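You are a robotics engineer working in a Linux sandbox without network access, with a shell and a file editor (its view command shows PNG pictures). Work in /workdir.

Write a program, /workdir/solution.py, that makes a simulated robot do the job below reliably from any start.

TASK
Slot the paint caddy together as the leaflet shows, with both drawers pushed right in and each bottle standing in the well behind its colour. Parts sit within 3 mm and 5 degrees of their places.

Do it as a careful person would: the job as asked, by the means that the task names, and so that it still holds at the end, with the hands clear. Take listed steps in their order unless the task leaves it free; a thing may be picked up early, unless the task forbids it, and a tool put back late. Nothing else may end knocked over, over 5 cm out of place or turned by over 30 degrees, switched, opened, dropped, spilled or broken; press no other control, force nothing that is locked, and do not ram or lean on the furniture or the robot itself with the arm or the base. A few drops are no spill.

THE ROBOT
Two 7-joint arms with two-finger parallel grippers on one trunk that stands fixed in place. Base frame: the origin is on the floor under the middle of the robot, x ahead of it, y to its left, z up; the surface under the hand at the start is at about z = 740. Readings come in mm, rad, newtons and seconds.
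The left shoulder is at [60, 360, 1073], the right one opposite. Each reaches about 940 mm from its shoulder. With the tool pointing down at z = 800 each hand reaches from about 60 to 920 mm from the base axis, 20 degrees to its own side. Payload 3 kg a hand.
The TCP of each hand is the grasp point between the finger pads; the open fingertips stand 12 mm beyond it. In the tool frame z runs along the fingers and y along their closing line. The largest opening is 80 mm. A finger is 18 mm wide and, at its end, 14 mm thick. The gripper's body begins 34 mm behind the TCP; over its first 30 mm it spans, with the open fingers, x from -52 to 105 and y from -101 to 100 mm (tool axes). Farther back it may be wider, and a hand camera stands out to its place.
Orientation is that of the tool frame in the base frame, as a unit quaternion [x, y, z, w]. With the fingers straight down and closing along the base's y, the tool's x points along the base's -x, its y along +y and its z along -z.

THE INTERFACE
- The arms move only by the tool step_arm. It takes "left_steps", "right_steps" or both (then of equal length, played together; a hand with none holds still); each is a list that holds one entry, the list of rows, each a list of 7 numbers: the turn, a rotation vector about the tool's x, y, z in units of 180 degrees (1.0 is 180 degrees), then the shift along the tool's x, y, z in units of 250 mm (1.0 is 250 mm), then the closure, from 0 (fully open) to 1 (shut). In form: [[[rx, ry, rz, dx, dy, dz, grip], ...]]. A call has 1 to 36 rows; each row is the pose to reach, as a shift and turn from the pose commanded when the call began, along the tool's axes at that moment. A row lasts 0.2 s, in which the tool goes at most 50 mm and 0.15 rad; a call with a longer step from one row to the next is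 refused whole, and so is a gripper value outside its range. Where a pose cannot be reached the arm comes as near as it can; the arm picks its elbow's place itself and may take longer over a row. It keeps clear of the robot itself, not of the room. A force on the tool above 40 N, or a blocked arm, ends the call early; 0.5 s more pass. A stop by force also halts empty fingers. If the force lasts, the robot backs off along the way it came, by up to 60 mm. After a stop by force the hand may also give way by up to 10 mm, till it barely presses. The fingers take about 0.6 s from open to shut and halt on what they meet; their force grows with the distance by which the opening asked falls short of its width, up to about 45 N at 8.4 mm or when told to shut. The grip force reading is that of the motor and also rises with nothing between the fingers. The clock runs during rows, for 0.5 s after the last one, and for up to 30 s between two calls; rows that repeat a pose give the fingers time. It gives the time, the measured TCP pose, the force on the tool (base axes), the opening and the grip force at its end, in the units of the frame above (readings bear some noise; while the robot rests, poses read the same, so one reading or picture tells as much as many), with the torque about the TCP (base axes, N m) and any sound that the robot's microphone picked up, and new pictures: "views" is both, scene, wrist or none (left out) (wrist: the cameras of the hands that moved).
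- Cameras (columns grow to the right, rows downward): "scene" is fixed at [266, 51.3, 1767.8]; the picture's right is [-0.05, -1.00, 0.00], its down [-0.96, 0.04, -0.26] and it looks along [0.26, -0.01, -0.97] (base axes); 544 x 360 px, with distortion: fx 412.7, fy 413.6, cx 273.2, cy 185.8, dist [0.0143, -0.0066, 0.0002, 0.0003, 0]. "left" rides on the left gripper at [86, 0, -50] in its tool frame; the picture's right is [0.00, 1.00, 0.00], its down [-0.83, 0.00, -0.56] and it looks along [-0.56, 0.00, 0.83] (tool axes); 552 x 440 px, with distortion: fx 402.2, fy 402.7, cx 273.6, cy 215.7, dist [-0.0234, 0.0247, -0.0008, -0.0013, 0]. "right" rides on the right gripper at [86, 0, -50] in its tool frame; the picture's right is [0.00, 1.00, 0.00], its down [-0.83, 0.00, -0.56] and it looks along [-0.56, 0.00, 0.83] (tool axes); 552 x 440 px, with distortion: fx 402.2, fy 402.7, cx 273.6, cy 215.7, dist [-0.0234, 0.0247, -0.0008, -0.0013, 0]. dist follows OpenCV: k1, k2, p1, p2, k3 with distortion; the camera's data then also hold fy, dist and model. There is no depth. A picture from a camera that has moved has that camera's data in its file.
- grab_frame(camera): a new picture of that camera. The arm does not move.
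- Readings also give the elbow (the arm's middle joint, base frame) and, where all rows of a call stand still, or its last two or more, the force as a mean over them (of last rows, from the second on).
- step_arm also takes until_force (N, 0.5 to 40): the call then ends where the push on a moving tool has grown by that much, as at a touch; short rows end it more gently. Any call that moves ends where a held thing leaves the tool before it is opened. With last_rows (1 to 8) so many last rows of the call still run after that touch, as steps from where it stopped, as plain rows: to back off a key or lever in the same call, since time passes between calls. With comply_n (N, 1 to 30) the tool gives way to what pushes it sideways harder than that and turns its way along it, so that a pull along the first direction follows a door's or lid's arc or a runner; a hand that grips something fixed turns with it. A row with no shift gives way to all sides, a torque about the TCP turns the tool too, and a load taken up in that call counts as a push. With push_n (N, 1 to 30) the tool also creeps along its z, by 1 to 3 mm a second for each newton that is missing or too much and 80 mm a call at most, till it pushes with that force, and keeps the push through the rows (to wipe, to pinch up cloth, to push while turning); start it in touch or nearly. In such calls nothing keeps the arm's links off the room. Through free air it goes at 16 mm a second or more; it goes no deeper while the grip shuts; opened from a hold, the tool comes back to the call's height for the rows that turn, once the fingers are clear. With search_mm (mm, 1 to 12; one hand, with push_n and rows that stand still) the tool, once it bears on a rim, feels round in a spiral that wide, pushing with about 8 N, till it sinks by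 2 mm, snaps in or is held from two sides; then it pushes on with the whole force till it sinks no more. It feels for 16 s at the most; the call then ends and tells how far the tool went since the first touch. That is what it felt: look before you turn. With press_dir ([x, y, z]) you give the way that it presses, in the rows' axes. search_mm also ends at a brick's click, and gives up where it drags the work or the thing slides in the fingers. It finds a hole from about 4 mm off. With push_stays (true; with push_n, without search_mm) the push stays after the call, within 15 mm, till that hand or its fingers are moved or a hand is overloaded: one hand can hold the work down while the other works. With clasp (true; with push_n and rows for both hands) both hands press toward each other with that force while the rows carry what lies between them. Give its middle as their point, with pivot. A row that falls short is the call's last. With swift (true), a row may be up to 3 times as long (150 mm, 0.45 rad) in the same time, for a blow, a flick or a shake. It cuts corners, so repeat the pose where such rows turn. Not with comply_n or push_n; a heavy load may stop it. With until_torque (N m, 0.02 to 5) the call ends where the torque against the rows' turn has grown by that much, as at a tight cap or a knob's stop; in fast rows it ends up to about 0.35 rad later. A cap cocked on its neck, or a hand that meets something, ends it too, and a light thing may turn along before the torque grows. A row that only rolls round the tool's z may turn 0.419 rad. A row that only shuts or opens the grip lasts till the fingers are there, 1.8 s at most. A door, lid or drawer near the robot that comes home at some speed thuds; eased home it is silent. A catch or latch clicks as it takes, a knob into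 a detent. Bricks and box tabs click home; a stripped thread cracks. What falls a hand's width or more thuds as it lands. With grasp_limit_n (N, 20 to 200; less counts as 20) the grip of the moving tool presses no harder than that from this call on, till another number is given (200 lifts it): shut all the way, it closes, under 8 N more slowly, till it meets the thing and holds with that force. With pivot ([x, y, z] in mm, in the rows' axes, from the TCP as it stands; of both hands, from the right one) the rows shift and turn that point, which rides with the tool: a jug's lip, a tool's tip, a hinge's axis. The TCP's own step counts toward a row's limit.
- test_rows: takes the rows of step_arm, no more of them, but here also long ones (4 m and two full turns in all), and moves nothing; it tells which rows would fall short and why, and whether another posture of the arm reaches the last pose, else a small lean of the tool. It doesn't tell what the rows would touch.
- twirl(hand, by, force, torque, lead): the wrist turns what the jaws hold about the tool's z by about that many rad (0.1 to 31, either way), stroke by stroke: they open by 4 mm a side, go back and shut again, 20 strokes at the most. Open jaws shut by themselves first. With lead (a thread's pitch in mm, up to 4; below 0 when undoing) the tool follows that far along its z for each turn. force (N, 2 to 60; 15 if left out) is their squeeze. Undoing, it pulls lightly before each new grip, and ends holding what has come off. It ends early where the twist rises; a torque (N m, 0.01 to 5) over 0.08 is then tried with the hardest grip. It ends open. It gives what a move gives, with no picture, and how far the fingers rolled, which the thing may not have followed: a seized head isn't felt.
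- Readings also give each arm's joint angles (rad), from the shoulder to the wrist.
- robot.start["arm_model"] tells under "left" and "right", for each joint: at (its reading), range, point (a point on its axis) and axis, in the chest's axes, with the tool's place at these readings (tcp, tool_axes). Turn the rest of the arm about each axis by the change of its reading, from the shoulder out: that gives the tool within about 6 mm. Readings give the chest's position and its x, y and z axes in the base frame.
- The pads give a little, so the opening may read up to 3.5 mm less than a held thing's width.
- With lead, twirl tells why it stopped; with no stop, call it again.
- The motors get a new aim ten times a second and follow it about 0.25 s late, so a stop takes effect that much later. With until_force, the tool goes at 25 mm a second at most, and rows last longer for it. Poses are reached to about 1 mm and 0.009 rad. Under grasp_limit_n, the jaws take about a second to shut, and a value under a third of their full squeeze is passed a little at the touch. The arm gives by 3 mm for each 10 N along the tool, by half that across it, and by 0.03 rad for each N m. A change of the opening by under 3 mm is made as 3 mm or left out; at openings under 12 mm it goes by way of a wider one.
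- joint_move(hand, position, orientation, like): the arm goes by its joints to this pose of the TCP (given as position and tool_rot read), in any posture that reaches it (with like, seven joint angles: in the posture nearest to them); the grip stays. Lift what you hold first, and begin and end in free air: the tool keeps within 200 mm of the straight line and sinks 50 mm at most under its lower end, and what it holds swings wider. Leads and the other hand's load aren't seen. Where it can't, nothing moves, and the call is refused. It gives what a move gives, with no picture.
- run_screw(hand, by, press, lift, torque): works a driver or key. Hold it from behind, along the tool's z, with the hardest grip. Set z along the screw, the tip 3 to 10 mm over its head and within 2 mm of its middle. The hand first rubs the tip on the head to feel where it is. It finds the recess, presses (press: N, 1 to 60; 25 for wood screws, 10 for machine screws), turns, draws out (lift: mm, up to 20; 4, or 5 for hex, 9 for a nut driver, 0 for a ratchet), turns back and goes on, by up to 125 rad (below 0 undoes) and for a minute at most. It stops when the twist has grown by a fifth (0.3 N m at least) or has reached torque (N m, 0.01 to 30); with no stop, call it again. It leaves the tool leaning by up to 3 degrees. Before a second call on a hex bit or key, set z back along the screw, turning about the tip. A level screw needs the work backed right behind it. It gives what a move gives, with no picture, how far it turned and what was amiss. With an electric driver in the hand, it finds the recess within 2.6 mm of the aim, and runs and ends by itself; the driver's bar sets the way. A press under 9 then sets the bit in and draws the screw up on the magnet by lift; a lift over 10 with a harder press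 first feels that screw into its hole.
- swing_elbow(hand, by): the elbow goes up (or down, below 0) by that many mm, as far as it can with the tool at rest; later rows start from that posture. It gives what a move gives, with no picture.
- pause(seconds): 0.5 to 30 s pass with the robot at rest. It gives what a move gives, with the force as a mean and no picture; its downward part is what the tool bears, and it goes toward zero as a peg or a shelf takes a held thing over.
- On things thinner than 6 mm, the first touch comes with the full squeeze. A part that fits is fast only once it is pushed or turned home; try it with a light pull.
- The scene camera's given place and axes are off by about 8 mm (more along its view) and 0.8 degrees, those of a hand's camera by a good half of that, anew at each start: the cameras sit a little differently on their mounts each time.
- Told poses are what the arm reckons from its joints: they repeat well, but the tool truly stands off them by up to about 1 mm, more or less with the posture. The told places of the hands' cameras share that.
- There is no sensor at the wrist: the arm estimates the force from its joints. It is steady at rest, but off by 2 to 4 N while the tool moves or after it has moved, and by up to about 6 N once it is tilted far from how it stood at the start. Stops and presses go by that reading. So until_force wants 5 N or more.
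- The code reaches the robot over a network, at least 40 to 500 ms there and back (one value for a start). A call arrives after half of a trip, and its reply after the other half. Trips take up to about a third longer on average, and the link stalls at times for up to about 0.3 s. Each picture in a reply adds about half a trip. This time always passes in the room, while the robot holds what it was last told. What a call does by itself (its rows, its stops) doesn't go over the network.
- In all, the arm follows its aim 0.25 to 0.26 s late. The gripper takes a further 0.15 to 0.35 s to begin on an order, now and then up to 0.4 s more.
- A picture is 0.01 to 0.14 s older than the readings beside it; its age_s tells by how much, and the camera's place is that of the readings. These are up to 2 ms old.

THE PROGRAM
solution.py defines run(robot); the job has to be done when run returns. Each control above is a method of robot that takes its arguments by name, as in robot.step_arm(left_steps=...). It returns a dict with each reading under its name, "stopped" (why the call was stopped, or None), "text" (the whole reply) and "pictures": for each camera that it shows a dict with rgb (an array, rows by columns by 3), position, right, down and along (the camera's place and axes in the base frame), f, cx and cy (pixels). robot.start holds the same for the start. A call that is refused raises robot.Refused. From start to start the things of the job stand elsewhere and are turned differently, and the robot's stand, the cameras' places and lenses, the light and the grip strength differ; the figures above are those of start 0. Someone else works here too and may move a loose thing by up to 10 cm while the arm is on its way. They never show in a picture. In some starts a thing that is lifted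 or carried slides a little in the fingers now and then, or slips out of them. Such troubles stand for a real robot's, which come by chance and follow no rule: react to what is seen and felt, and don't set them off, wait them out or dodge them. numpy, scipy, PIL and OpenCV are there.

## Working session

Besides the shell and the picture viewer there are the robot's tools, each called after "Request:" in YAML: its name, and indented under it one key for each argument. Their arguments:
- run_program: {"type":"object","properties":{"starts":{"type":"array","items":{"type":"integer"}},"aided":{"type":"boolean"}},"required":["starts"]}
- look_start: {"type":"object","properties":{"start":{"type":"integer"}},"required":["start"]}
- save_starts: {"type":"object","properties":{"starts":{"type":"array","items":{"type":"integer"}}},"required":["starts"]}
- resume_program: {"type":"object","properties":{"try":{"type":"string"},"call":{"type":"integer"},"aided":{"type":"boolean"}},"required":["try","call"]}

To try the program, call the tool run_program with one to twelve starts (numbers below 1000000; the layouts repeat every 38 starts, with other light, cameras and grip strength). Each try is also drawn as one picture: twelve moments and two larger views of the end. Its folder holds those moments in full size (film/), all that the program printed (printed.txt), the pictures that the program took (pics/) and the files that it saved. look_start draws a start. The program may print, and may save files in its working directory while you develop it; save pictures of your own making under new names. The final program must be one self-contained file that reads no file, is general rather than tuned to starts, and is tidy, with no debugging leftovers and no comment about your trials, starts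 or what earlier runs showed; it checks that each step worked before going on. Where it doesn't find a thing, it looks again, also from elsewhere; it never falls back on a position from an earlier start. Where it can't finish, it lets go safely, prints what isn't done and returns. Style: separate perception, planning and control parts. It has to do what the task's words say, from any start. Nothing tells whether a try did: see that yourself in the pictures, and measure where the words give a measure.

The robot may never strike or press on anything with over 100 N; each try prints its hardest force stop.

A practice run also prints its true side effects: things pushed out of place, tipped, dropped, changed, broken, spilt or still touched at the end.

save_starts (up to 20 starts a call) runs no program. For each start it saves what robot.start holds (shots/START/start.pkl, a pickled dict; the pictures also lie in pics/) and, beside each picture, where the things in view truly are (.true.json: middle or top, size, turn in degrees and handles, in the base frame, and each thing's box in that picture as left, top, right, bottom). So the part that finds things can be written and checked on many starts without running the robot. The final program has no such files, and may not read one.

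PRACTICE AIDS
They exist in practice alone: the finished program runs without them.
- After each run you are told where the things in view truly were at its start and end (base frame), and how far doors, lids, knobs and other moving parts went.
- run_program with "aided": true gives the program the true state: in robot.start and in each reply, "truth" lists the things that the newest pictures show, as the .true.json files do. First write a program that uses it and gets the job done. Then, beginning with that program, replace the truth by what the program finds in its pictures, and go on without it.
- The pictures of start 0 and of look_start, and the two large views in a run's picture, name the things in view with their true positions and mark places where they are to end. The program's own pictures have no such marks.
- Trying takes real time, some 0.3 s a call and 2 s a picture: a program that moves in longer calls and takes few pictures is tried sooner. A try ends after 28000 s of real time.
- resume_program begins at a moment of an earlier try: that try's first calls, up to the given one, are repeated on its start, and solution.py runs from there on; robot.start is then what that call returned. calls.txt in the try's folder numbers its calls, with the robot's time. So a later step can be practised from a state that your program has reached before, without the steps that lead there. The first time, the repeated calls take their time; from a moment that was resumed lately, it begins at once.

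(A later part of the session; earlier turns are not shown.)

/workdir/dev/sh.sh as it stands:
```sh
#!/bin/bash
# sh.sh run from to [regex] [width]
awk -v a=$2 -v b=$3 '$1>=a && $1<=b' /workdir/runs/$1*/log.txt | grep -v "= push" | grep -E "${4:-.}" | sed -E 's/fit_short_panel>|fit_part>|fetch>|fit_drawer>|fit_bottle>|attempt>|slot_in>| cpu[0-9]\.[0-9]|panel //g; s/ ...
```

```bash
cd /workdir && cat src/h_job.py
```

```text
# ======================================================================================
# The job
# ======================================================================================

SURVEY = {"right": ((440, -320, -20), (690, -320, -15), (690, -50, -15)),
          "left": ((440, 240, -20), (690, 240, -15), (440, -30, -20))}  # x, y and pitch of the tool
PLAY = {"panel": 0.8, "top": 0.7, "bottle": 0.9, "drawer": 0.5}  # how well a part must be lined up
ATTEMPTS = 8


class Scout:
    """Moving the hands about the table, and looking with their cameras."""

    def __init__(self, robot):
        readings = dict(robot.start)
        self.arms = [Arm(robot, name, readings) for name in ("right", "left")]
        self.first_views = [arm.view_of(robot.start) for arm in self.arms]
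        self.world = World()
        self.sought = set()  # parts that have been looked for in vain

    def other(self, arm):
        return self.arms[arm is self.arms[0]]

    def go(self, arm, pose):
        obstacles = self.world.obstacles() + [marker(self.other(arm).pose, self.other(arm).boxes())]
        if arm.tangled:
            arm.unwind()
        arm.raise_elbow()
        arm.move(*plan_travel(arm.reach, arm.aim, pose, arm.boxes(), obstacles), pace=STEADY if arm.held else FAST)

    def withdraw(self, arm):
        if not arm.at_rest:
            self.go(arm, arm.rest)
            if arm.wound > 0.2:
                arm.unwind()

    def travel(self, arm, pose):
        """Take a hand to a pose, with the other one out of the way."""
        self.withdraw(self.other(arm))
        self.go(arm, pose)

    def above(self, arm, pose):
        """The pose, raised till the hand and its load are well clear of what stands there."""
        return arm.reach.within(raised(pose, arm.boxes(), max(TRAVEL_LEVEL, self.world.skyline(pose[:3, 3])) + 15))

    def lift(self, arm):
        arm.move(self.above(arm, arm.aim), pace=STEADY)

    def look(self, arm, around=True):
        """Take a picture and bring the held part, and all around it, up to date. Returns it and the things seen."""
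        view = arm.look()
        if arm.held:
            self.world.track_held(view, arm.held)
        return view, self.world.observe(view) if around else []

    def expect(self, arm, thing):
        """Look at a thing; it counts as missing unless it is seen."""
        if thing not in self.look(arm)[1] and not thing.fallen:
            self.world.lose(thing)

    def need(self, *things):
        for thing in things:
            if thing.root() in self.world.missing:
                raise Setback(f"the {thing.root().name} is not to be seen")

    def view_point(self, point, distance, heading, pitch=rad(-15)):
        """Go to look at a point with the hand that suits; heading gives the wanted yaw for an arm."""
        arms = [arm for arm in self.arms if arm.held] or self.arms
        plans = [plan_view(arm, self.world, point, distance, heading(arm), pitch) for arm in arms]
        best = np.argmin([cost + 0.5 * arm.at_rest for arm, (_, cost) in zip(arms, plans)])
        if np.isinf(plans[best][1]):
            raise Setback("there is no place to look from")
        if not arms[best].held:
            arms[best].set_opening(OPEN)
        self.travel(arms[best], plans[best][0])
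        return self.look(arms[best])

    def survey(self, offset=0.0):
        """Look over the whole table from above. Returns the views."""
        views = []
        for arm in self.arms:
            arm.set_opening(OPEN)
            for x, y, pitch in SURVEY[arm.name]:
                self.travel(arm, tool_pose((x, y + offset, TABLE + 325), 0.0, rad(pitch)))
                views.append(arm.look())
        return views

    def get_bearings(self):
        """Find all parts, learn how the cameras sit on the hands and map the free table."""
        world = self.world
        views = self.survey() + self.first_views
        detect_leaflet(views, world.leaflet)
        world.discover(views, [thing for thing in world.missing if thing.shape is not BOTTLE])
        for arm in self.arms[::-1]:
            own = [view for view in views if view.mount is arm.mount]
            wooden = [thing.pose[:3, 3] for thing in world.standing()] or [np.array([600, 0, TABLE])]
            point = min(wooden, key=lambda p: np.linalg.norm(p[:2] - (560, 100 * arm.reach.side)))
            for yaw, pitch in ((80, -10), (0, -25), (-40, 10), (-100, -10)):
                heading = arm.reach.azimuth(point) + arm.reach.side * rad(yaw)
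                pose, cost = plan_view(arm, world, point, 300, heading, rad(pitch))
                if np.isfinite(cost):
                    self.travel(arm, pose)
                    own.append(arm.look())
                    views.append(own[-1])
            world.calibrate(own)
        world.discover(views[::-1], list(world.missing))
        detect_leaflet(views, world.leaflet)
        world.map_mat(views)

    def look_round(self, thing, point):
        """Search the table round a point from three sides, for a missing part and for what it has knocked."""
        world, point, views = self.world, np.clip(point, (300, -540, TABLE), (930, 540, TABLE)), []
        for yaw in rad((0, 70, -70)):
            views.append(self.view_point(point, 330, lambda arm: arm.reach.azimuth(point) + yaw)[0])
            world.discover(views[-1:], [thing])
        if thing not in world.missing and False in [world.track(view, thing, NUDGED) for view in views]:
            world.lose(thing)
        for first_round in (True, False):
            for other in world.missing[::-1]:
                if other is thing or np.linalg.norm(other.pose[:2, 3] - point[:2]) < 150:
                    world.search_fallen(views, other, point)
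            for panel in list(world.holder.children) if first_round else []:
                verdicts = [world.is_seated(view, panel) for view in views]
                if verdicts.count(False) > verdicts.count(True):
                    world.lose(panel)
        if thing.shape is DRAWER and thing.fallen and thing not in world.missing:
            # Only a close look tells a drawer's open side from its bottom.
            for side in thing.pose[:3, 2] * [[1], [-1]]:
                self.view_point(carry(thing.pose, 21 * Z), 170, lambda _: np.arctan2(side[1], side[0]), 0.0)

    def find_missing(self):
        """Look for what is not where it was: first round there, then all over the table."""
        world, searched = self.world, set(self.sought)
        while nearby := [thing for thing in world.missing if thing not in searched and thing.pose[:2, 3].any()]:
            searched.add(nearby[0])
            self.look_round(nearby[0], nearby[0].pose[:3, 3])
        for offset in (50, -50):
            if set(world.missing) - self.sought and not any(arm.held for arm in self.arms):
                views, wanted = self.survey(offset), list(world.missing)
                for view in views:
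                    world.observe(view)
                world.discover(views, list(world.missing))
                for thing in wanted:
                    if thing in world.missing:
                        self.look_round(thing, likeliest_spot(views, thing, world.scene(), world.room))
                    else:
                        self.look_round(thing, thing.pose[:3, 3])
        self.sought = set(world.missing)


class Handler(Scout):
    """Taking parts, moving them and putting them down."""

    def __init__(self, robot):
        super().__init__(robot)
        self.pushes = Counter()
        self.hard_to_place = None  # a held part that has not been got back to a resting place

    def grip(self, arm, thing, grasp):
        """Close the fingers on a part, after a look from above it and another one from round it."""
        world, root, planned, boxes = self.world, thing.root(), thing.pose, hand_boxes(grasp.opening)
        arm.set_opening(grasp.opening)
        self.travel(arm, self.above(arm, backed_off(planned @ grasp.pose, 30)))
        self.expect(arm, root)
        target = thing.pose @ grasp.pose
        if root in world.missing or change(planned, thing.pose) > 12:
            raise Setback(f"the {thing.name} has been moved")
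        if separation(target[None], boxes, world.obstacles(thing)).min() < -1:
            raise Setback(f"something is in the way of the {thing.name}")
        near = backed_off(target, 30)
        arm.move(raised(near, boxes), pace=STEADY)
        if arm.feel(near, target, force=12):
            self.look(arm)
            if root in world.missing or change(target, thing.pose @ grasp.pose) > 7:
                raise Setback(f"the {thing.name} has been moved")
            if arm.close_on(grasp):
                return
        world.lose(root if root is world.base else thing)
        raise Setback(f"the fingers did not get hold of the {thing.name}")

    def pick(self, thing, plan):
        """Take a part up, and pass it to the other hand if that is the plan. Returns the last leg of the plan."""
        as_taken = inv(thing.pose) @ plan.source  # to the alike pose that suits, or to where the fingers will tip it
        self.grip(plan.arm, thing, replace(plan.grasp, pose=as_taken @ plan.grasp.pose))
        thing.pose, self.hard_to_place = thing.pose @ as_taken, None
        plan.arm.take(thing, plan.grasp)
        plan.arm.move(backed_off(plan.arm.aim, 12), pace=GENTLE)
        self.lift(plan.arm)
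        if plan.onward:
            self.hand_over(plan)
        return plan.legs()[-1]

    def hand_over(self, plan):
        giver, taker, grasp, thing = plan.arm, plan.onward.arm, plan.onward.grasp, plan.arm.held
        self.travel(giver, plan.goal @ plan.grasp.pose)
        self.look(giver, around=False)
        flip = inv(plan.goal) @ plan.onward.source
        taker.set_opening(grasp.opening)
        self.go(taker, thing.pose @ flip @ grasp.pose @ shift(z=-STAND_OFF))
        for distance in (60, 42):
            taker.move(thing.pose @ flip @ grasp.pose @ shift(z=-distance), pace=STEADY)
            self.world.track_held(taker.look(), thing)
        target = thing.pose @ flip @ grasp.pose
        taker.feel(target @ shift(z=-42), target, force=10)
        taken = gap(taker.pose, target)[0] < 6 and giver.has_hold() and taker.close_on(grasp)
        if taken:
            thing.pose = thing.pose @ flip
            taker.take(thing, grasp)
        freed = giver if taken else taker
        freed.set_opening((plan.grasp if taken else grasp).opening)
        freed.move(freed.aim @ shift(z=-STAND_OFF), pace=STEADY)
        self.withdraw(freed)
        if not taken:
            raise Setback(f"the other hand did not get hold of the {thing.name}")
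        self.look(taker, around=False)

    def regrip(self, arm):
        """Stand the held panel on the mat, let it settle between the fingers and take it afresh."""
        panel, grasp = arm.held, arm.grasp
        spots, costs = free_spots(self.world, panel, ())
        goal, cost = best_goal(arm, self.world, panel, grasp, shift(z=PANEL_HEIGHT / 2 + TAB) @ spots, costs)
        if cost > BLOCKED:
            raise Setback(f"there is no place to stand the {panel.name}")
        self.travel(arm, self.above(arm, goal @ grasp.pose))
        arm.feel(shift(z=-4) @ goal @ grasp.pose, force=15)
        goal = shift(*(arm.pose - goal @ grasp.pose)[:2, 3]) @ goal
        arm.set_opening(grasp.width + 5)
        for _ in range(2):  # as the arm springs back, the first move is only a rough one
            arm.feel(goal @ grasp.pose)
        arm.set_opening(0)
        panel.pose = goal
        arm.take(panel, grasp)
        self.lift(arm)

    def hover(self, arm, frame, place, vantage):
        """Carry the held part to above its place, and see the frame from there, wherever it has got to.

        Returns the place, turned about if the part has come to sit in the fingers in a way that needs that.
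        """
        planned, sought, turning = None, False, np.arange(len(arm.held.shape.symmetry)) > 0
        for _ in range(5):
            # The camera sees a held panel edge on, too poorly to place one that has swung.
            if arm.held.shape.kind == "panel" and gap(arm.hold.pose, arm.grasp.pose)[1] > rad(7):
                self.regrip(arm)
                planned = None
            # The last bit of the way down is felt, so the hand need not be clear there.
            goal, cost = best_goal(arm, self.world, arm.held, arm.hold, [frame.pose @ shift(z=2) @ place], turning)
            place, tool = shift(z=-2) @ inv(frame.pose) @ goal, arm.tool_for(goal)
            if np.isinf(cost) or separation(tool[None], hand_boxes(arm.hold.opening), self.world.obstacles()).min() < 0:
                break
            if planned is not None and change(planned, tool) < 12:
                return place
            planned = tool
            for stand in (vantage, shift(z=100) @ vantage @ vantage):
                self.travel(arm, self.above(arm, arm.tool_for(frame.pose @ stand @ place)))
                if frame in self.look(arm)[1] or change(planned, arm.tool_for(frame.pose @ place)) > 12:
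                    break
            else:
                if not sought:  # a leaning hand may look past a frame that is there
                    self.world.lose(frame)
            if frame in self.world.missing:
                planned, sought = None, True
                self.find_missing()
                self.need(frame)
        raise Setback(f"the way to the place of the {arm.held.name} is not free")

    def line_up(self, arm, frame, place):
        """Hold a part just short of its place in a frame. Returns False if a picture there shows it to be far off."""
        tolerance = PLAY[arm.held.shape.kind]
        for _ in range(4):
            target = frame.pose @ place
            arm.move(arm.tool_for(target), pace=GENTLE)
            arm.settle(target, tolerance)
            self.look(arm, around=arm.held.shape is not TOP)
            self.need(frame)
            if misfit(arm.held, frame.pose @ place) < tolerance + 0.3:
                return True
            if change(arm.held.pose, frame.pose @ place) > 10:
                return False
        arm.settle(frame.pose @ place, tolerance)
        return True

    def slot_in(self, arm, frame, place):
        """Lower the held part into its slots or its well, and let go once it is down."""
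        thing = arm.held
        depth = BLOCK - PLATE if thing.shape is BOTTLE else TAB
        ahead = unit((place @ inv(thing.local))[:3, 0] * (1, 1, 0))
        # The top would hide the frame from the camera, and the back panel would graze the short ones on its way down.
        vantage = shift(*{TOP: -55 * ahead, BACK_PANEL: 6 * Y}.get(thing.shape, 0 * Y))
        for error in (0, 0, 1.2, -1.2, 0):
            place = self.hover(arm, frame, place, vantage)
            ready = shift(*error * ahead + (depth + 5) * Z) @ place
            if thing.shape is BACK_PANEL:
                arm.move(arm.tool_for(frame.pose @ vantage @ ready), pace=GENTLE)
< truncated lines 297-404 >
...d."""
        carrier, arm = handle.parent, plan.arm
        hands = plan.path @ handle.local @ plan.grasp.pose
        swept = [(carrier.shape.boxes + [[-4], [4]], plan.path[2:]), (hand_boxes(plan.grasp.opening), hands), *room]
        if self.clear_way(swept, carrier.family()):
            return False
        self.grip(arm, handle, plan.grasp)
        hold, grip = inv(plan.path[0]) @ shift(z=0.7) @ arm.aim, inv(carrier.pose) @ arm.pose
        arm.follow([pose for leg in zip(plan.path, plan.path[1:]) for pose in arm.reach.line(*(leg @ hold), (15, 0.1))])
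        carrier.pose = arm.pose @ inv(grip)
        arm.set_opening(plan.grasp.opening)
        self.lift(arm)
        self.expect(arm, carrier)
        return True

    def take_stock(self):
        """Find what is missing, and stand up what has fallen as far as that can be done now."""
        world = self.world
        for _ in range(12):
            self.find_missing()
            fallen = [thing for thing in world.standing() if thing.fallen]
            plans = [(plan_rescue(self.arms, world, thing), thing) for thing in fallen]
            plan, thing = min(plans, key=lambda pair: pair[0].cost, default=(Transfer(np.inf), None))
            hemming_in = world.base in world.standing() and any(is_near(t, world.base.family(), 50) for t in fallen)
            if plan.arm is not None:
                self.park(thing, plan)
            elif not self.push(fallen + [world.base] * hemming_in, partial(rescue_cost, self.arms, world, fallen)):
                return

    def bring_holder_near(self):
        """Slide the holder a little, if one of its panels is hard to reach where it stands. Returns whether it slid."""
        world, holder = self.world, self.world.holder
        for _ in range(6):
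            self.take_stock()
            self.need(holder)
            sites, costs = holder_sites(self.arms, world)
            plans = [(plan_slide(self.arms, world, panel, sites, costs), panel) for panel in holder.children]
            (plan, handle), before = min(plans, key=lambda pair: pair[0].cost), holder.pose
            if plan.arm is None:
                break
            if self.slide(handle, plan):
                world.holder_shift += (holder.pose - before)[:3, 3]
                return True
        return False

    def fetch(self, things, places, costs=0.0):
        """Pick up one of the things so that it suits one of the places in the base. Returns the arm and the place."""
        world = self.world

        def direct(thing):
            goals = world.base.pose @ np.array(places)
            return plan_transfers(self.arms, world, thing, [thing.pose], goals, FITTING_GRASPS[thing.shape], costs)[0]

        def by_stages(thing):
            if not world.is_loose(thing):
                return Transfer(np.inf)
            return plan_parking(self.arms, world, thing, goals=world.base.pose @ np.array(places))

        def after_push(thing, was_away, _):
            # Where no single push makes the part fetchable, one that brings it nearer will do for now.
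            gain = was_away - remoteness(self.arms, thing)
            return min(direct(thing).cost, by_stages(thing).cost + 4, 40 - gain / 5 if gain > 10 else np.inf)

        for _ in range(10):
            self.take_stock()
            self.need(world.base)
            ready = [t for t in things if t in world.scene() and not t.fallen and t.parent is not world.base]
            if not ready:
                raise Setback(f"no {things[0].name} is ready to be taken")
            thing, plan = min(((thing, direct(thing)) for thing in ready), key=lambda pair: pair[1].cost)
            staged = by_stages(thing) if plan.cost > 5 else Transfer(np.inf)
            if staged.cost + 2 < plan.cost:
                self.park(thing, staged)
            elif plan.arm is None:
                movable = [thing, world.base] if world.is_loose(thing) else [world.base]
                slid = thing.parent is world.holder and self.bring_holder_near()
                if not slid and not self.push(movable, partial(after_push, thing, remoteness(self.arms, thing))):
                    raise Setback(f"the {thing.name} is out of reach")
            elif not self.is_blocked(thing, plan):
                place = inv(world.base.pose) @ plan.goal
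                return self.pick(thing, plan).arm, place
        raise Setback(f"the way to the {things[0].name} does not get free")

    def recover(self):
        """After a setback: put away what is still held, open the hands and raise them."""
        self.sought = set()
        for arm in sorted(self.arms, key=lambda arm: arm.held is not None):
            if arm.held and not arm.has_hold():
                self.world.lose(arm.held)
            if arm.held:
                self.lift(arm)
                self.put_away(arm)
            elif arm.asked_opening == 0:
                arm.set_opening(arm.opening + 16)
            if lowest(arm.aim, arm.boxes()) < TRAVEL_LEVEL:
                arm.move(backed_off(arm.aim, 30), pace=GENTLE)
            self.lift(arm)


@dataclass
class Step:
    """A step of the job. Unless the table shows whether it is done, it is done once it has gone through."""
    name: str
    action: object
    done: bool = None
    vital: bool = False  # whether the later steps build on it


class Job(Handler):
    """The leaflet's steps, each with its checks."""

    def __init__(self, robot):
        super().__init__(robot)
        self.once_done, self.tries = set(), Counter()

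    def site_base(self):
        """Slide the base, by a panel that stands in it, to where both hands can work on it from the front."""
        world, base = self.world, self.world.base
        for _ in range(10):
            self.take_stock()
            self.need(base)
            plan = plan_slide(self.arms, world, base.children[0], *base_sites(self.arms, world))
            world.site = base.pose if plan.arm is None else plan.path[-1]
            if plan.arm is None or self.slide(base.children[0], plan, room=[(WORK_SPACE, [world.site])]):
                return

    def make_room(self):
        """Set aside the parts that the growing caddy would hem in."""
        world = self.world
        for thing in world.standing():
            if world.is_loose(thing) and thing not in world.missing and is_hemmed_in(self.arms, world, thing):
                plan = plan_parking(self.arms, world, thing)
                if plan.arm is not None:
                    self.park(thing, plan)

    def fit_part(self, things):
        base = self.world.base
        places = self.world.empty_places(things[0], base)
        arm, place = self.fetch(things, places, [abs(place[0, 3]) / 130 for place in places])
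        self.slot_in(arm, base, place)

    def enter_drawer(self):
        """Carry a drawer to an empty opening and slide it in as far as the fingers can go with it. Returns it."""
        world, base = self.world, self.world.base
        openings = [place @ DRAWER_OUT for place in world.empty_places(world.drawers[0], base)]
        arm, place = self.fetch(world.drawers, openings)
        drawer, place = arm.held, place @ inv(DRAWER_OUT)
        ways = {side: arm.tool_for(base.pose @ place @ drawer_way(side, 1)) for side in (1, -1)}
        easier = min(ways, key=lambda side: arm.reach.strain(ways[side]).max())
        for side, height in ((easier, 1), (-easier, 1), (easier, 0.3), (-easier, 1.7)):
            first, *way = place @ drawer_way(side, height)
            self.hover(arm, base, place @ DRAWER_OUT, vantage=shift(0, 25, 110))
            arm.move(*(arm.tool_for(base.pose @ shift(0, -8, z) @ first) for z in (110, 0)), pace=STEADY)
            if not self.line_up(arm, base, first):
                arm.move(base.pose @ shift(y=-8) @ inv(base.pose) @ arm.aim, pace=GENTLE)
                continue
            before, hold = base.pose, inv(base.pose @ first) @ arm.aim
            # A drawer that catches does not stop the hand: it shoves the caddy along.
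            went = arm.feel(*(before @ np.array(way) @ hold)) and base in world.observe(arm.look())
            if went and (inv(before) @ base.pose)[1, 3] < 3 and arm.feel(before @ place @ DRAWER_LET_GO @ hold):
                arm.let_go()
                drawer.seat(base, place @ DRAWER_LET_GO @ shift(z=-1))
                arm.move(before @ shift(y=-8) @ inv(before) @ arm.aim, pace=GENTLE)
                self.lift(arm)
                return drawer
            arm.move(before @ place @ shift(0, -86, height) @ hold, pace=GENTLE)
        raise Setback("the drawer does not go in")

    def push_home(self, drawer):
        """Push a drawer right in with the shut fingers."""
        base, x = self.world.base, drawer.local[0, 3]
        stroke = np.array([pushing_pose(x, DRAWER_Y - 33 + y) for y in (-42, 3)])
        for _ in range(5):
            self.take_stock()
            self.need(base)
            if not self.clear_way([(hand_boxes(0), base.pose @ stroke)], base.family()):
                break
        arm = min(self.arms, key=lambda a: a.reach.strain(base.pose @ stroke).max() + 2 * a.at_rest)
        arm.set_opening(0)
        self.travel(arm, raised(base.pose @ stroke[0], arm.boxes(), TRAVEL_LEVEL + 50))
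        self.look(arm)
        self.need(base)
        start, end = base.pose @ stroke
        arm.move(raised(start, arm.boxes()), pace=STEADY)
        if arm.feel(start, force=12):
            arm.feel(end, force=12)
            arm.move(start, pace=GENTLE)
        self.lift(arm)
        drawer.local = shift(x, DRAWER_Y, BASE_HEIGHT)

    def view_front(self):
        base = self.world.base
        point, heading = carry(base.pose, (0, -30, 45)), yaw_of(base.pose) + np.pi / 2
        view, seen = self.view_point(point, 230, lambda _: heading, rad(5))
        if base not in seen:
            self.world.lose(base)
            self.need(base)
        return view

    def check_drawer(self, view, drawer):
        front = drawer_front(view, self.world.base, drawer.local[0, 3])
        if front is None or front < DRAWER_Y - 33 - 2.7:
            drawer.local = drawer.local @ shift(y=-20)
            raise Setback("the drawer is not right in")

    def fit_drawer(self):
        entered = [d for d in self.world.drawers if d.parent is self.world.base and d.local[1, 3] < DRAWER_Y - 1]
        drawer = entered[0] if entered else self.enter_drawer()
        self.push_home(drawer)
        self.check_drawer(self.view_front(), drawer)

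    def fit_bottle(self, bottle):
        for _ in range(3):
            if self.world.well_colours() is None:
                self.view_front()
        if self.world.well_colours() is None:
            raise Setback("the colours before the wells are not clear")
        self.fit_part([bottle])

    def inspect(self):
        """Look the caddy over once more; what is not in its place becomes a step to do again."""
        view = self.view_front()
        for part in list(self.world.base.children):
            if part.shape is DRAWER:
                self.check_drawer(view, part)
            elif part.shape is BOTTLE:
                self.confirm(view, part)

    def review(self):
        """After a setback: free the hands, see to what is astray, and see that no panel has been knocked out."""
        self.recover()
        self.take_stock()
        if self.world.base.children and self.world.top.parent is not self.world.base:
            view = self.view_front()
            for panel in list(self.world.base.children):
                self.confirm(view, panel)

    def steps_left(self):
        """The steps that are still to do, in the leaflet's order."""
        world, once_done = self.world, self.once_done
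        fitted = Counter(t.shape for t in world.base.children if t.shape is not DRAWER or t.local[1, 3] > DRAWER_Y - 1)
        sited = fitted[TOP] or world.site is not None and misfit(world.base, world.site) < 25
        short_panel = partial(self.fit_part, world.short_panels)
        steps = [Step("survey of the table", self.get_bearings, vital=True),
                 Step("placing of the holder", self.bring_holder_near),
                 Step("first short panel", short_panel, fitted[SHORT_PANEL] > 0, vital=True),
                 Step("placing of the base", self.site_base, sited),
                 Step("clearing round the base", self.make_room),
                 Step("second short panel", short_panel, fitted[SHORT_PANEL] > 1, vital=True),
                 Step("third short panel", short_panel, fitted[SHORT_PANEL] > 2, vital=True),
                 Step("back panel", partial(self.fit_part, [world.back_panel]), fitted[BACK_PANEL], vital=True),
                 Step("top", partial(self.fit_part, [world.top]), fitted[TOP], vital=True),
                 Step("first drawer", self.fit_drawer, fitted[DRAWER] > 0),
                 Step("second drawer", self.fit_drawer, fitted[DRAWER] > 1),
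                 *(Step(b.name, partial(self.fit_bottle, b), b.parent is world.base) for b in world.bottles[::-1]),
                 Step("last check", self.inspect)]
        return [step for step in steps if not (step.name in once_done if step.done is None else step.done)]

    def next_step(self):
        """The first step left that is still worth a try, unless it builds on one that has been given up."""
        for step in self.steps_left():
            if self.tries[step.name] < ATTEMPTS:
                return step
            if step.vital:
                break
        return None

    def attempt(self, name, action):
        """Returns whether the action went through."""
        try:
            action()
        except Setback as setback:
            print(f"{name}: {setback}")
            return False
        return True

    def wind_up(self):
        """Leave nothing in the hands, and take them clear of the table."""
        for _ in range(3):
            if self.attempt("putting away", self.recover):
                break
        for arm in self.arms:
            for _ in range(2):
                self.attempt("withdrawing", partial(self.withdraw, arm))

    def run(self):
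        in_order, fewest_left = True, np.inf
        while step := self.next_step():
            if not in_order:
                in_order = self.attempt(step.name, self.review)
                self.tries[step.name] += not in_order
            else:
                in_order = self.attempt(step.name, step.action)
                self.tries[step.name] += 1
                self.once_done |= {step.name} if in_order else set()
            if len(self.steps_left()) < fewest_left:
                # What has been given up may work now that the table has changed.
                fewest_left, self.tries = len(self.steps_left()), Counter()
        self.wind_up()
        left = [step.name for step in self.steps_left()]
        print("Not done: " + ", ".join(left) if left else "The caddy is put together.")


def run(robot):
    Job(robot).run()
```

```bash
cd /workdir && sed -n 292,408p src/h_job.py
```

```text
        for error in (0, 0, 1.2, -1.2, 0):
            place = self.hover(arm, frame, place, vantage)
            ready = shift(*error * ahead + (depth + 5) * Z) @ place
            if thing.shape is BACK_PANEL:
                arm.move(arm.tool_for(frame.pose @ vantage @ ready), pace=GENTLE)
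            if self.line_up(arm, frame, ready):
                level = (frame.pose @ place)[2, 3]
                arm.feel(shift(z=level - thing.pose[2, 3] - 0.5) @ arm.aim)
                if thing.pose[2, 3] - level < depth / 2:
                    arm.let_go()
                    thing.seat(frame, place)
                    self.lift(arm)
                    return self.confirm(self.look(arm)[0], thing)
            arm.move(shift(z=6) @ arm.aim, pace=GENTLE)
        raise Setback(f"the {thing.name} does not go in")

    def confirm(self, view, thing):
        """Go on counting a part as seated only if this view, or else one from another side, shows it in its place."""
        sides = iter(yaw_of(thing.parent.pose) + rad((90, 50, 130)))
        while not self.world.is_seated(view, thing):
            if (side := next(sides, None)) is None:
                self.world.lose(thing)
                raise Setback(f"the {thing.name} is not in its place")
            view, _ = self.view_point(thing.pose[:3, 3], 230, lambda _: side)

    def set_down(self, arm, goal):
        """Lower the held part till it rests, and let go of it."""
        thing = arm.held
        self.travel(arm, self.above(arm, arm.tool_for(goal)))
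        self.look(arm)
        arm.move(arm.tool_for(shift(z=15) @ goal), pace=GENTLE)
        arm.feel(arm.tool_for(shift(z=-6) @ goal))
        arm.let_go()
        self.lift(arm)
        self.world.lose(thing)
        self.look(arm)

    def put_down(self, arm, goal):
        """Leave the held part at one of its resting places."""
        thing, holder = arm.held, self.world.holder
        if thing.shape.kind == "panel":
            places = alike(self.world.empty_places(thing, holder), thing.shape).reshape(-1, 4, 4)
            self.slot_in(arm, holder, min(places, key=lambda place: change(holder.pose @ place, goal)))
        else:
            self.set_down(arm, goal)

    def put_away(self, arm):
        """Get rid of the held part: to a resting place, or if that fails, to any free spot."""
        thing, second_try = arm.held, arm.held is self.hard_to_place
        self.hard_to_place = thing
        goal, cost = best_goal(arm, self.world, thing, arm.hold, *resting_places(self.arms, self.world, thing))
        if cost < BLOCKED + 2 and not second_try:
            self.put_down(arm, goal)
        else:
            self.set_down(arm, plan_laying_down(arm, self.world))

    def clear_way(self, boxes_at, ignoring, depth=0):
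        """Park the first loose part that is in the way of these boxes at these poses. Returns whether one was."""
        world = self.world
        obstacles = world.obstacles(*ignoring)
        in_way = [thing for boxes, poses in boxes_at for thing in blockers(world, np.array(poses), boxes, obstacles)]
        in_way = [thing for thing in in_way if world.is_loose(thing)]
        if in_way:
            keep_out = [marker(pose, boxes) for boxes, poses in boxes_at for pose in poses]
            self.park(in_way[0], plan_parking(self.arms, world, in_way[0], keep_out), depth + 1)
        return bool(in_way)

    def is_blocked(self, thing, plan, depth=0):
        if plan.arm is None or depth > 3:
            raise Setback(f"there is no way to take the {thing.name}")
        hands = [(hand_boxes(leg.grasp.opening), [leg.source @ leg.grasp.pose, leg.goal @ leg.grasp.pose])
                 for leg in plan.legs()]
        return self.clear_way(hands, [thing], depth)

    def park(self, thing, plan, depth=0):
        """Carry out a plan that ends at a resting place, or else do the first thing that clears its way."""
        if not self.is_blocked(thing, plan, depth):
            last = self.pick(thing, plan)
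            self.put_down(last.arm, last.goal)

    def push(self, things, onward):
        """Push one of the things to where the next step gets cheapest. Returns whether there was a way."""
        world = self.world
        plans = [(plan_drag(self.arms, world, thing, partial(onward, thing)), thing)
                 for thing in things if self.pushes[thing] < ATTEMPTS]
        drag, thing = min(plans, key=lambda plan: plan[0].cost, default=(Drag(np.inf), None))
        if drag.arm is None:
            return False
        arm, planned = drag.arm, thing.pose
        shifts = [shift(*drag.way * share) for share in (0, 0.3, 0.65, 1)]
        swept = [(hand_boxes(drag.opening), shifts @ drag.start), (thing.shape.boxes, shifts[1:] @ planned)]
        if self.clear_way(swept, thing.family()):
            return True
        self.pushes[thing] += 1
        arm.set_opening(drag.opening)
        self.travel(arm, self.above(arm, drag.start))
        self.expect(arm, thing)
        if thing in world.missing or change(planned, thing.pose) > 12:
            raise Setback(f"the {thing.name} has been moved")
        start, direction = shift(*(thing.pose - planned)[:2, 3]) @ drag.start, unit(drag.way)
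        if arm.feel(start, force=10):
            arm.feel(shift(*drag.way + HOOK_GAP * direction) @ start, force=20)
            thing.pose = shift(*max((arm.pose - start)[:3, 3] @ direction - HOOK_GAP, 0) * direction) @ thing.pose
            arm.move(shift(*-4 * direction) @ arm.aim, pace=GENTLE)
        self.lift(arm)
        if thing.fallen:
            world.lose(thing)
        else:
            self.expect(arm, thing)
        return True

    def slide(self, handle, plan, room=()):
        """Slide what a panel stands in by that panel, or else park a part in the way. Returns whether it slid."""
        carrier, arm = handle.parent, plan.arm
        hands = plan.path @ handle.local @ plan.grasp.pose
        swept = [(carrier.shape.boxes + [[-4], [4]], plan.path[2:]), (hand_boxes(plan.grasp.opening), hands), *room]
        if self.clear_way(swept, carrier.family()):
```

```bash
cd /workdir && bash dev/sh.sh 044_start113 70 140 . 190 | head -100; cat runs/044_start113/printed.txt | head -30; cat dev/ov.py
```

```text
 70 112.0 r line_up>move 10 [737.4, -104.3, 804.4] F [-1, 1, -1] w 5.6
 71 112.0 r LOOK line_up base:0.3/0.0 HELD short d=[ 0. -0. 0.] r=[-0. 0. 0.] sup=[ 0.36 64. ] 
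 72 114.0 r feel 4 [737.8, -104.1, 799.1] F [-1, 1, 1] w 5.6 stopped in row 4 (right hand): the force
 73 115.0 r move 2 [737.2, -104.6, 804.6] F [1, 0, -2] w 5.6
 73 115.0 SETBACK slot_in the short does not go in
 73 115.0 ===== recover
 74 116.6 r review>recover>lift>move 5 [736.9, -104.1, 888.4] F [0, 2, 0] w 5.6
 75 120.6 r hover>travel>go>move 17 [619.2, 120.5, 888.3] F [1, 0, -1] w 5.6
 76 120.6 r LOOK put_away>put_down>hover HELD short d=[ 0. -0. -0.] r=[-0. -0. 0.] sup=[ 0.42 64. ] 
 77 122.4 r hover>travel>go>move 2 [619.9, 120.4, 890.9] F [0, 1, -1] w 5.6
 78 122.4 r LOOK put_away>put_down>hover HELD short d=[-0. 0. 0.] r=[ 0. -0. -0.] sup=[ 0.36 64. ] 
 79 126.4 r view_point>travel>go>move 14 [530.1, 83.0, 981.9] F [0, 0, -2] w 5.6
 80 126.4 r LOOK hover>find_missing>look_round>view_point base:1.4/0.1 HELD short d=[-0. 0. 0.] r=[ 0. -0. -0.] sup=[ 0.44 64. ] missing ['holder']
 81 131.7 r view_point>travel>go>move 17 [572.9, 74.5, 981.2] F [0, -1, -3] w 5.6
 82 131.7 r LOOK hover>find_missing>look_round>view_point HELD short d=[0. 0. 0.] r=[ 0. -0. -0.] sup=[ 0.38 64. ] missing ['holder']
 83 140.2 r view_point>travel>go>move 31 [524.6, 125.1, 981.3] F [-1, -1, 0] w 5.6
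 84 140.2 r LOOK hover>find_missing>look_round>view_point green bottle:13.3/4.3 HELD short d=[-0. 0. 0.] r=[-0. 0. 0.] sup=[ 0.36 64. ] missing ['holder']
 84 140.2 SPACE holder MISSING [557.57 108.24 740. ] tilt 0.0
 84 140.2 CONFIRM short None [0. 0. 0.] [0. 0. 0.] [ 0.53 36. ]
 84 140.2 CONFIRM short True [-0.42 -0.42 -0.31] [-0.08 0.01 0.02] [ 0.81 36. ]
 84 140.2 CONFIRM short None [0. 0. 0.] [0. 0. 0.] [ 0.52 86. ]
 84 140.2 CONFIRM short True [-0.21 -0.18 -0.22] [-0.03 0.01 0.05] [ 0.64 36. ]
 84 140.2 CONFIRM short True [-0.41 -0.47 -0.24] [ 0.04 -0.17 0.06] [ 0.67 36. ]
 84 140.2 CONFIRM short None [0. 0. 0.] [0. 0. 0.] [ 0.52 77. ]
 84 140.2 CONFIRM back None [0. 0. 0.] [0. 0. 0.] [ 0.12 48. ]
 84 140.2 CONFIRM back None [0. 0. 0.] [0. 0. 0.] [ 0. 30.]
 84 140.2 CONFIRM back None [0. 0. 0.] [0. 0. 0.] [ 0.12 48. ]
 84 140.2 SPACE holder MISSING [557.57 108.24 740. ] tilt 0.0
 84 140.2 SETBACK put_down>hover>need the holder is not to be seen
 84 140.2 ===== recover
 85 143.5 r set_down>travel>go>move 5 [524.2, 124.6, 888.9] F [0, 0, -2] w 5.6
 86 143.5 r LOOK review>recover>put_away>set_down green bottle:0.2/0.0 holder:FOUND[558. 107.] HELD short d=[ 0. 0. -0.] r=[-0. 0. -0.] sup=[ 0.36 64. ] 
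 87 147.1 r recover>put_away>set_down>move 10 [527.2, 126.9, 809.7] F [2, 0, 14] w 5.6
 88 148.1 r recover>put_away>set_down>move 2 [524.9, 123.8, 797.5] F [2, -1, 11] w 5.6
 89 149.2 r recover>put_away>set_down>feel 5 [525.2, 124.1, 796.5] F [1, 0, 1] w 5.6 stopped in row 3 (right hand): the force
 90 150.4 r put_away>set_down>let_go>set_opening 2 [525.2, 124.1, 796.4] F [1, 0, 1] w 17.5
 91 151.8 r put_away>set_down>lift>move 4 [525.1, 123.6, 857.7] F [0, -1, 0] w 17.5
 92 151.8 r LOOK review>recover>put_away>set_down green bottle:0.3/0.0 missing ['short panel', 'holder']
 93 154.3 r find_missing>look_round>view_point>set_opening 2 [525.1, 123.6, 857.5] F [0, -1, -1] w 80.1
 94 157.5 r view_point>travel>go>move 13 [499.4, 97.4, 981.7] F [0, -1, -1] w 80.1
 95 157.5 r LOOK take_stock>find_missing>look_round>view_point green bottle:0.5/0.0 missing ['short panel', 'holder']
 96 160.9 r view_point>travel>go>move 12 [541.9, 90.5, 981.8] F [0, 0, -1] w 80.1
 97 160.9 r LOOK take_stock>find_missing>look_round>view_point missing ['short panel', 'holder']
 98 166.3 r view_point>travel>go>move 22 [490.9, 139.3, 981.5] F [0, 0, 0] w 80.1
 99 166.3 r LOOK take_stock>find_missing>look_round>view_point missing ['short panel', 'holder']
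 99 166.3 SPACE holder MISSING [557.97 107.18 740. ] tilt 0.0
 99 166.3 SPACE short MISSING [525.13 124.09 783.04] tilt 0.0
 99 166.3 CONFIRM short None [-0. 0. 0.] [0. 0. 0.] [ 0. 32.]
 99 166.3 CONFIRM short None [-0. 0. 0.] [0. 0. 0.] [ 0.39 36. ]
 99 166.3 CONFIRM short None [-0. 0. 0.] [0. 0. 0.] [ 0. 36.]
 99 166.3 CONFIRM short None [-0. 0. 0.] [0. 0. 0.] [ 0. 32.]
 99 166.3 CONFIRM short None [-0. 0. 0.] [0. 0. 0.] [ 0. 36.]
 99 166.3 CONFIRM short None [-0. 0. 0.] [0. 0. 0.] [ 0.11 36. ]
 99 166.3 CONFIRM back None [-0. 0. 0.] [0. 0. 0.] [ 0.06 48. ]
 99 166.3 CONFIRM back False [-0. 0. 0.] [0. 0. 0.] [ 0.13 52. ]
 99 166.3 CONFIRM back False [-0. 0. 0.] [0. 0. 0.] [ 0.08 52. ]
 99 166.3 SPACE back fallen [523.5 129.64 763.17] tilt 100.0
 99 166.3 SPACE holder MISSING [557.97 107.18 740. ] tilt 0.0
 99 166.3 SPACE short MISSING [525.13 124.09 783.04] tilt 0.0
 100 177.6 r view_point>travel>go>move 12 [530.8, 81.9, 981.6] F [0, 0, 0] w 80.1
 101 177.6 r LOOK take_stock>find_missing>look_round>view_point base:0.4/0.0 green bottle:0.5/0.0 back panel:0.1/0.0 missing ['short panel', 'holder']
 102 181.5 r view_point>travel>go>move 12 [573.3, 72.5, 982.0] F [1, 1, -1] w 80.1
 103 181.5 r LOOK take_stock>find_missing>look_round>view_point back panel:0.1/0.1 missing ['short panel', 'holder']
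 104 187.3 r view_point>travel>go>move 22 [524.2, 124.3, 981.3] F [0, 0, 1] w 80.1
 105 187.3 r LOOK take_stock>find_missing>look_round>view_point base:0.2/0.1 green bottle:0.2/0.0 back panel:0.3/0.0 missing ['short panel', 'holder']
 105 187.3 SPACE holder MISSING [557.97 107.18 740. ] tilt 0.0
 105 187.3 SPACE short MISSING [525.13 124.09 783.04] tilt 0.0
 105 187.3 CONFIRM short None [-0. 0. 0.] [0. 0. 0.] [ 0.17 36. ]
 105 187.3 CONFIRM short None [-0. 0. 0.] [0. 0. 0.] [ 0. 36.]
 105 187.3 CONFIRM short None [-0. 0. 0.] [0. 0. 0.] [ 0.14 36. ]
 105 187.3 CONFIRM short None [-0. 0. 0.] [0. 0. 0.] [ 0. 36.]
 105 187.3 CONFIRM short None [-0. 0. 0.] [0. 0. 0.] [ 0. 36.]
 105 187.3 CONFIRM short None [-0. 0. 0.] [0. 0. 0.] [ 0. 36.]
 105 187.3 SPACE holder MISSING [557.97 107.18 740. ] tilt 0.0
 105 187.3 SPACE short MISSING [525.13 124.09 783.04] tilt 0.0
 106 197.2 r survey>travel>go>move 11 [440.1, -269.9, 1065.1] F [-2, 1, 0] w 80.1
 108 199.4 r survey>travel>go>move 7 [690.1, -270.3, 1064.9] F [-1, 0, 0] w 80.1
 110 203.8 r survey>travel>go>move 16 [690.2, 0.2, 1065.1] F [-1, 0, -1] w 80.1
 112 208.0 r travel>withdraw>go>move 14 [399.4, -479.4, 1080.2] F [0, 3, -1] w 80.1
 113 209.4 r survey>travel>withdraw>unwind joint_move [400.5, -480.0, 1080.5] F [0, 0, -1] w 80.1
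 114 211.2 l survey>travel>go>move 6 [439.2, 289.5, 1065.9] F [-1, -1, 2] w 80.1
 116 213.6 l survey>travel>go>move 7 [689.7, 289.3, 1065.2] F [0, -2, 1] w 80.1
 118 216.3 l survey>travel>go>move 10 [439.4, 19.7, 1066.4] F [-1, -2, 0] w 80.1
 120 223.2 l view_point>travel>go>move 6 [547.2, 102.6, 982.0] F [1, -2, 1] w 80.1
 121 223.2 l LOOK take_stock>find_missing>look_round>view_point base:3.9/0.2 green bottle:3.3/0.1 missing ['short panel', 'holder', 'back panel']
 122 226.7 l view_point>travel>go>move 12 [552.1, 59.2, 981.7] F [1, -1, 0] w 80.1
 123 226.7 l LOOK take_stock>find_missing>look_round>view_point base:1.0/0.1 green bottle:10.7/5.6 missing ['short panel', 'holder', 'back panel']
 124 232.2 l view_point>travel>go>move 22 [584.9, 121.7, 981.6] F [1, -1, 0] w 80.1
 125 232.2 l LOOK take_stock>find_missing>look_round>view_point green bottle:17.9/4.2 missing ['short panel', 'holder', 'back panel', 'base']
 125 232.2 SPACE back MISSING [523.27 129.83 763.22] tilt 100.0
 125 232.2 SPACE holder MISSING [557.97 107.18 740. ] tilt 0.0
 125 232.2 SPACE short MISSING [525.13 124.09 783.04] tilt 0.0
 125 232.2 CONFIRM short None [-0. 0. 0.] [0. 0. 0.] [ 0. 32.]
 125 232.2 CONFIRM short None [-0. 0. 0.] [0. 0. 0.] [ 0.03 36. ]
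 125 232.2 CONFIRM short None [-0. 0. 0.] [0. 0. 0.] [ 0.03 36. ]
 125 232.2 CONFIRM short None [-0. 0. 0.] [0. 0. 0.] [ 0.03 32. ]
 125 232.2 CONFIRM short None [-0. 0. 0.] [0. 0. 0.] [ 0. 36.]
 125 232.2 CONFIRM short None [-0. 0. 0.] [0. 0. 0.] [ 0.08 36. ]
 125 232.2 SPACE back MISSING [523.27 129.83 763.22] tilt 100.0
 125 232.2 SPACE holder MISSING [557.97 107.18 740. ] tilt 0.0
first short panel: the short panel does not go in
first short panel: the panel holder is not to be seen
first short panel: no short panel is ready to be taken
first short panel: no short panel is ready to be taken
first short panel: no short panel is ready to be taken
first short panel: the panel holder is not to be seen
first short panel: the panel holder is not to be seen
first short panel: no short panel is ready to be taken
Not done: first short panel, placing of the base, clearing round the base, second short panel, third short panel, back panel, top, first drawer, second drawer, blue bottle, green bottle, red bottle, last check
# ov.py run call [call...] : overlays into tmp/a.png
exec(open('/workdir/dev/tools.py').read())
ns=sys.argv[2:]; k=2 if len(ns)<=1 else 1.4 if len(ns)<=2 else 1; ims=[]
for n in ns:
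    v,w=rec_view(sys.argv[1],abs(int(n)),int(n)>0); im=overlay(v,w.scene(),k=k).copy(); cv2.putText(im,v.tag,(4,14),0,.45,(0,255,255)); ims.append(im)
show(ims,cols=min(len(ims),2 if len(ims)<5 else 3))
```

```bash
cd /workdir && python dev/ov.py 044_start113 44 46 76 78 && cat dev/tools.py | head -60
```

```text
import glob,pickle,json,sys,os,time
exec(''.join(open(f).read() for f in sorted(glob.glob('/workdir/src/*.py'))))
np.set_printoptions(precision=2,suppress=True,linewidth=160)
def toolpose(r,h): return make_pose(r[h+'_position'],Rotation.from_quat(r[h+'_tool_rot']).as_matrix())
def old_views(run,mounts):
    out=[]
    for p in pickle.load(open(f'/workdir/runs/{run}/shots.pkl','rb')):
        h=p['hand']; v=View(p,mounts[h],toolpose(p['reading'],h),p['reading'][h+'_grip_width']); v.hand=h; v.tag=p['tag']; out.append(v)
    return out
def true_things(lst):
    out=[]
    for t in lst:
        n=t['name']; c=t['centre']; y=rad(t['yaw'])
        for key,sh,z in (('caddy base',BASE,740),('caddy top',TOP,740),('drawer',DRAWER,740),('holder',HOLDER,740),('wash',BOTTLE,740),('short',SHORT_PANEL,778),('back panel',BACK_PANEL,778)):
            if key in n: out.append(Thing(n,sh,flat_pose(c[0],c[1],y,z)))
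    return out
def overlay(view,things,scene=None,k=2,crop=None):
    im=cv2.resize(view.rgb.astype(np.uint8)[...,::-1],None,fx=k,fy=k,interpolation=cv2.INTER_CUBIC)
    for t in things:
        P,N,f,w,lit=find_edges(view,t,scene or things,1.0)
        if not len(P): continue
        for u,ff,ww,l in zip(view.project(P),f,w,lit):
            col=(0,0,255) if ww<.1 or abs(ff)>1.2 else (0,255,0) if l else (255,255,0)
            cv2.circle(im,tuple(np.round(((u+.5)*k-.5)*16).astype(int)),16,col,-1,cv2.LINE_AA,4)
    return im[::-1,::-1]
def show(ims,name='a',cols=2):
    ims=list(ims)
    while len(ims)%cols: ims.append(0*ims[0])
    cv2.imwrite(f'/workdir/tmp/{name}.png',np.vstack([np.hstack(ims[i:i+cols]) for i in range(0,len(ims),cols)]))
def desc(t): return '%s %s yaw %.2f tilt %s'%(t.name,t.pose[:3,3],np.degrees(yaw_of(t.pose)),np.degrees(t.pose[:2,2]))

def load_views(run,mounts=None):
    mounts=mounts or {'left':Mount(),'right':Mount()}; out=[]
    for rec in pickle.load(open(f'/workdir/runs/{run}/views.pkl','rb')):
        h,tag,rgb,told,tool,opening,focal,centre,dist=rec[:9]
        if rgb.ndim==1: rgb=cv2.imdecode(rgb,1)
        v=View.__new__(View); v.rgb=rgb.astype(np.float32); v.told,v.tool,v.opening,v.focal,v.centre,v.distortion=told,tool,opening,focal,centre,dist
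        v.mount=mounts[h]; v.error=np.zeros(6); v.memo={}; v.hand=h; v.tag=tag; v.extra=rec[9:]; out.append(v)
    return out
def start_truth(i):
    tt={}
    for c in ('scene','left','right'):
        for t in json.load(open(f'/workdir/shots/{i%38}/pics/000_{c}.true.json'))['things']: tt[t['name'],tuple(t['centre'])]=t
    return list(tt.values())
class FakeArm:
    def __init__(s,name,st):
        s.name=name; s.reach=Reach(st['arm_model'][name],make_pose(st['chest position']))
ST0=pickle.load(open('/workdir/shots/0/start.pkl','rb'))
def true_world(i):
    tt=start_truth(i); w=World(); T=true_things(tt); w.missing=[]
    by=lambda sh:[t for t in T if t.shape is sh]
    ok=len(by(HOLDER))==1 and len(by(BASE))==1 and len(by(TOP))==1 and len(by(DRAWER))==2 and len(by(BOTTLE))==3
    for mine,sh in (([w.holder],HOLDER),([w.base],BASE),([w.top],TOP),(w.drawers,DRAWER)):
        for k,m in enumerate(mine):
            if k<len(by(sh)): m.pose=by(sh)[k].pose
            else: w.missing.append(m)
    for b in w.bottles:
        c=[t for t in by(BOTTLE) if b.colour in t.name]
        if c: b.pose=c[0].pose
        else: w.missing.append(b)
```

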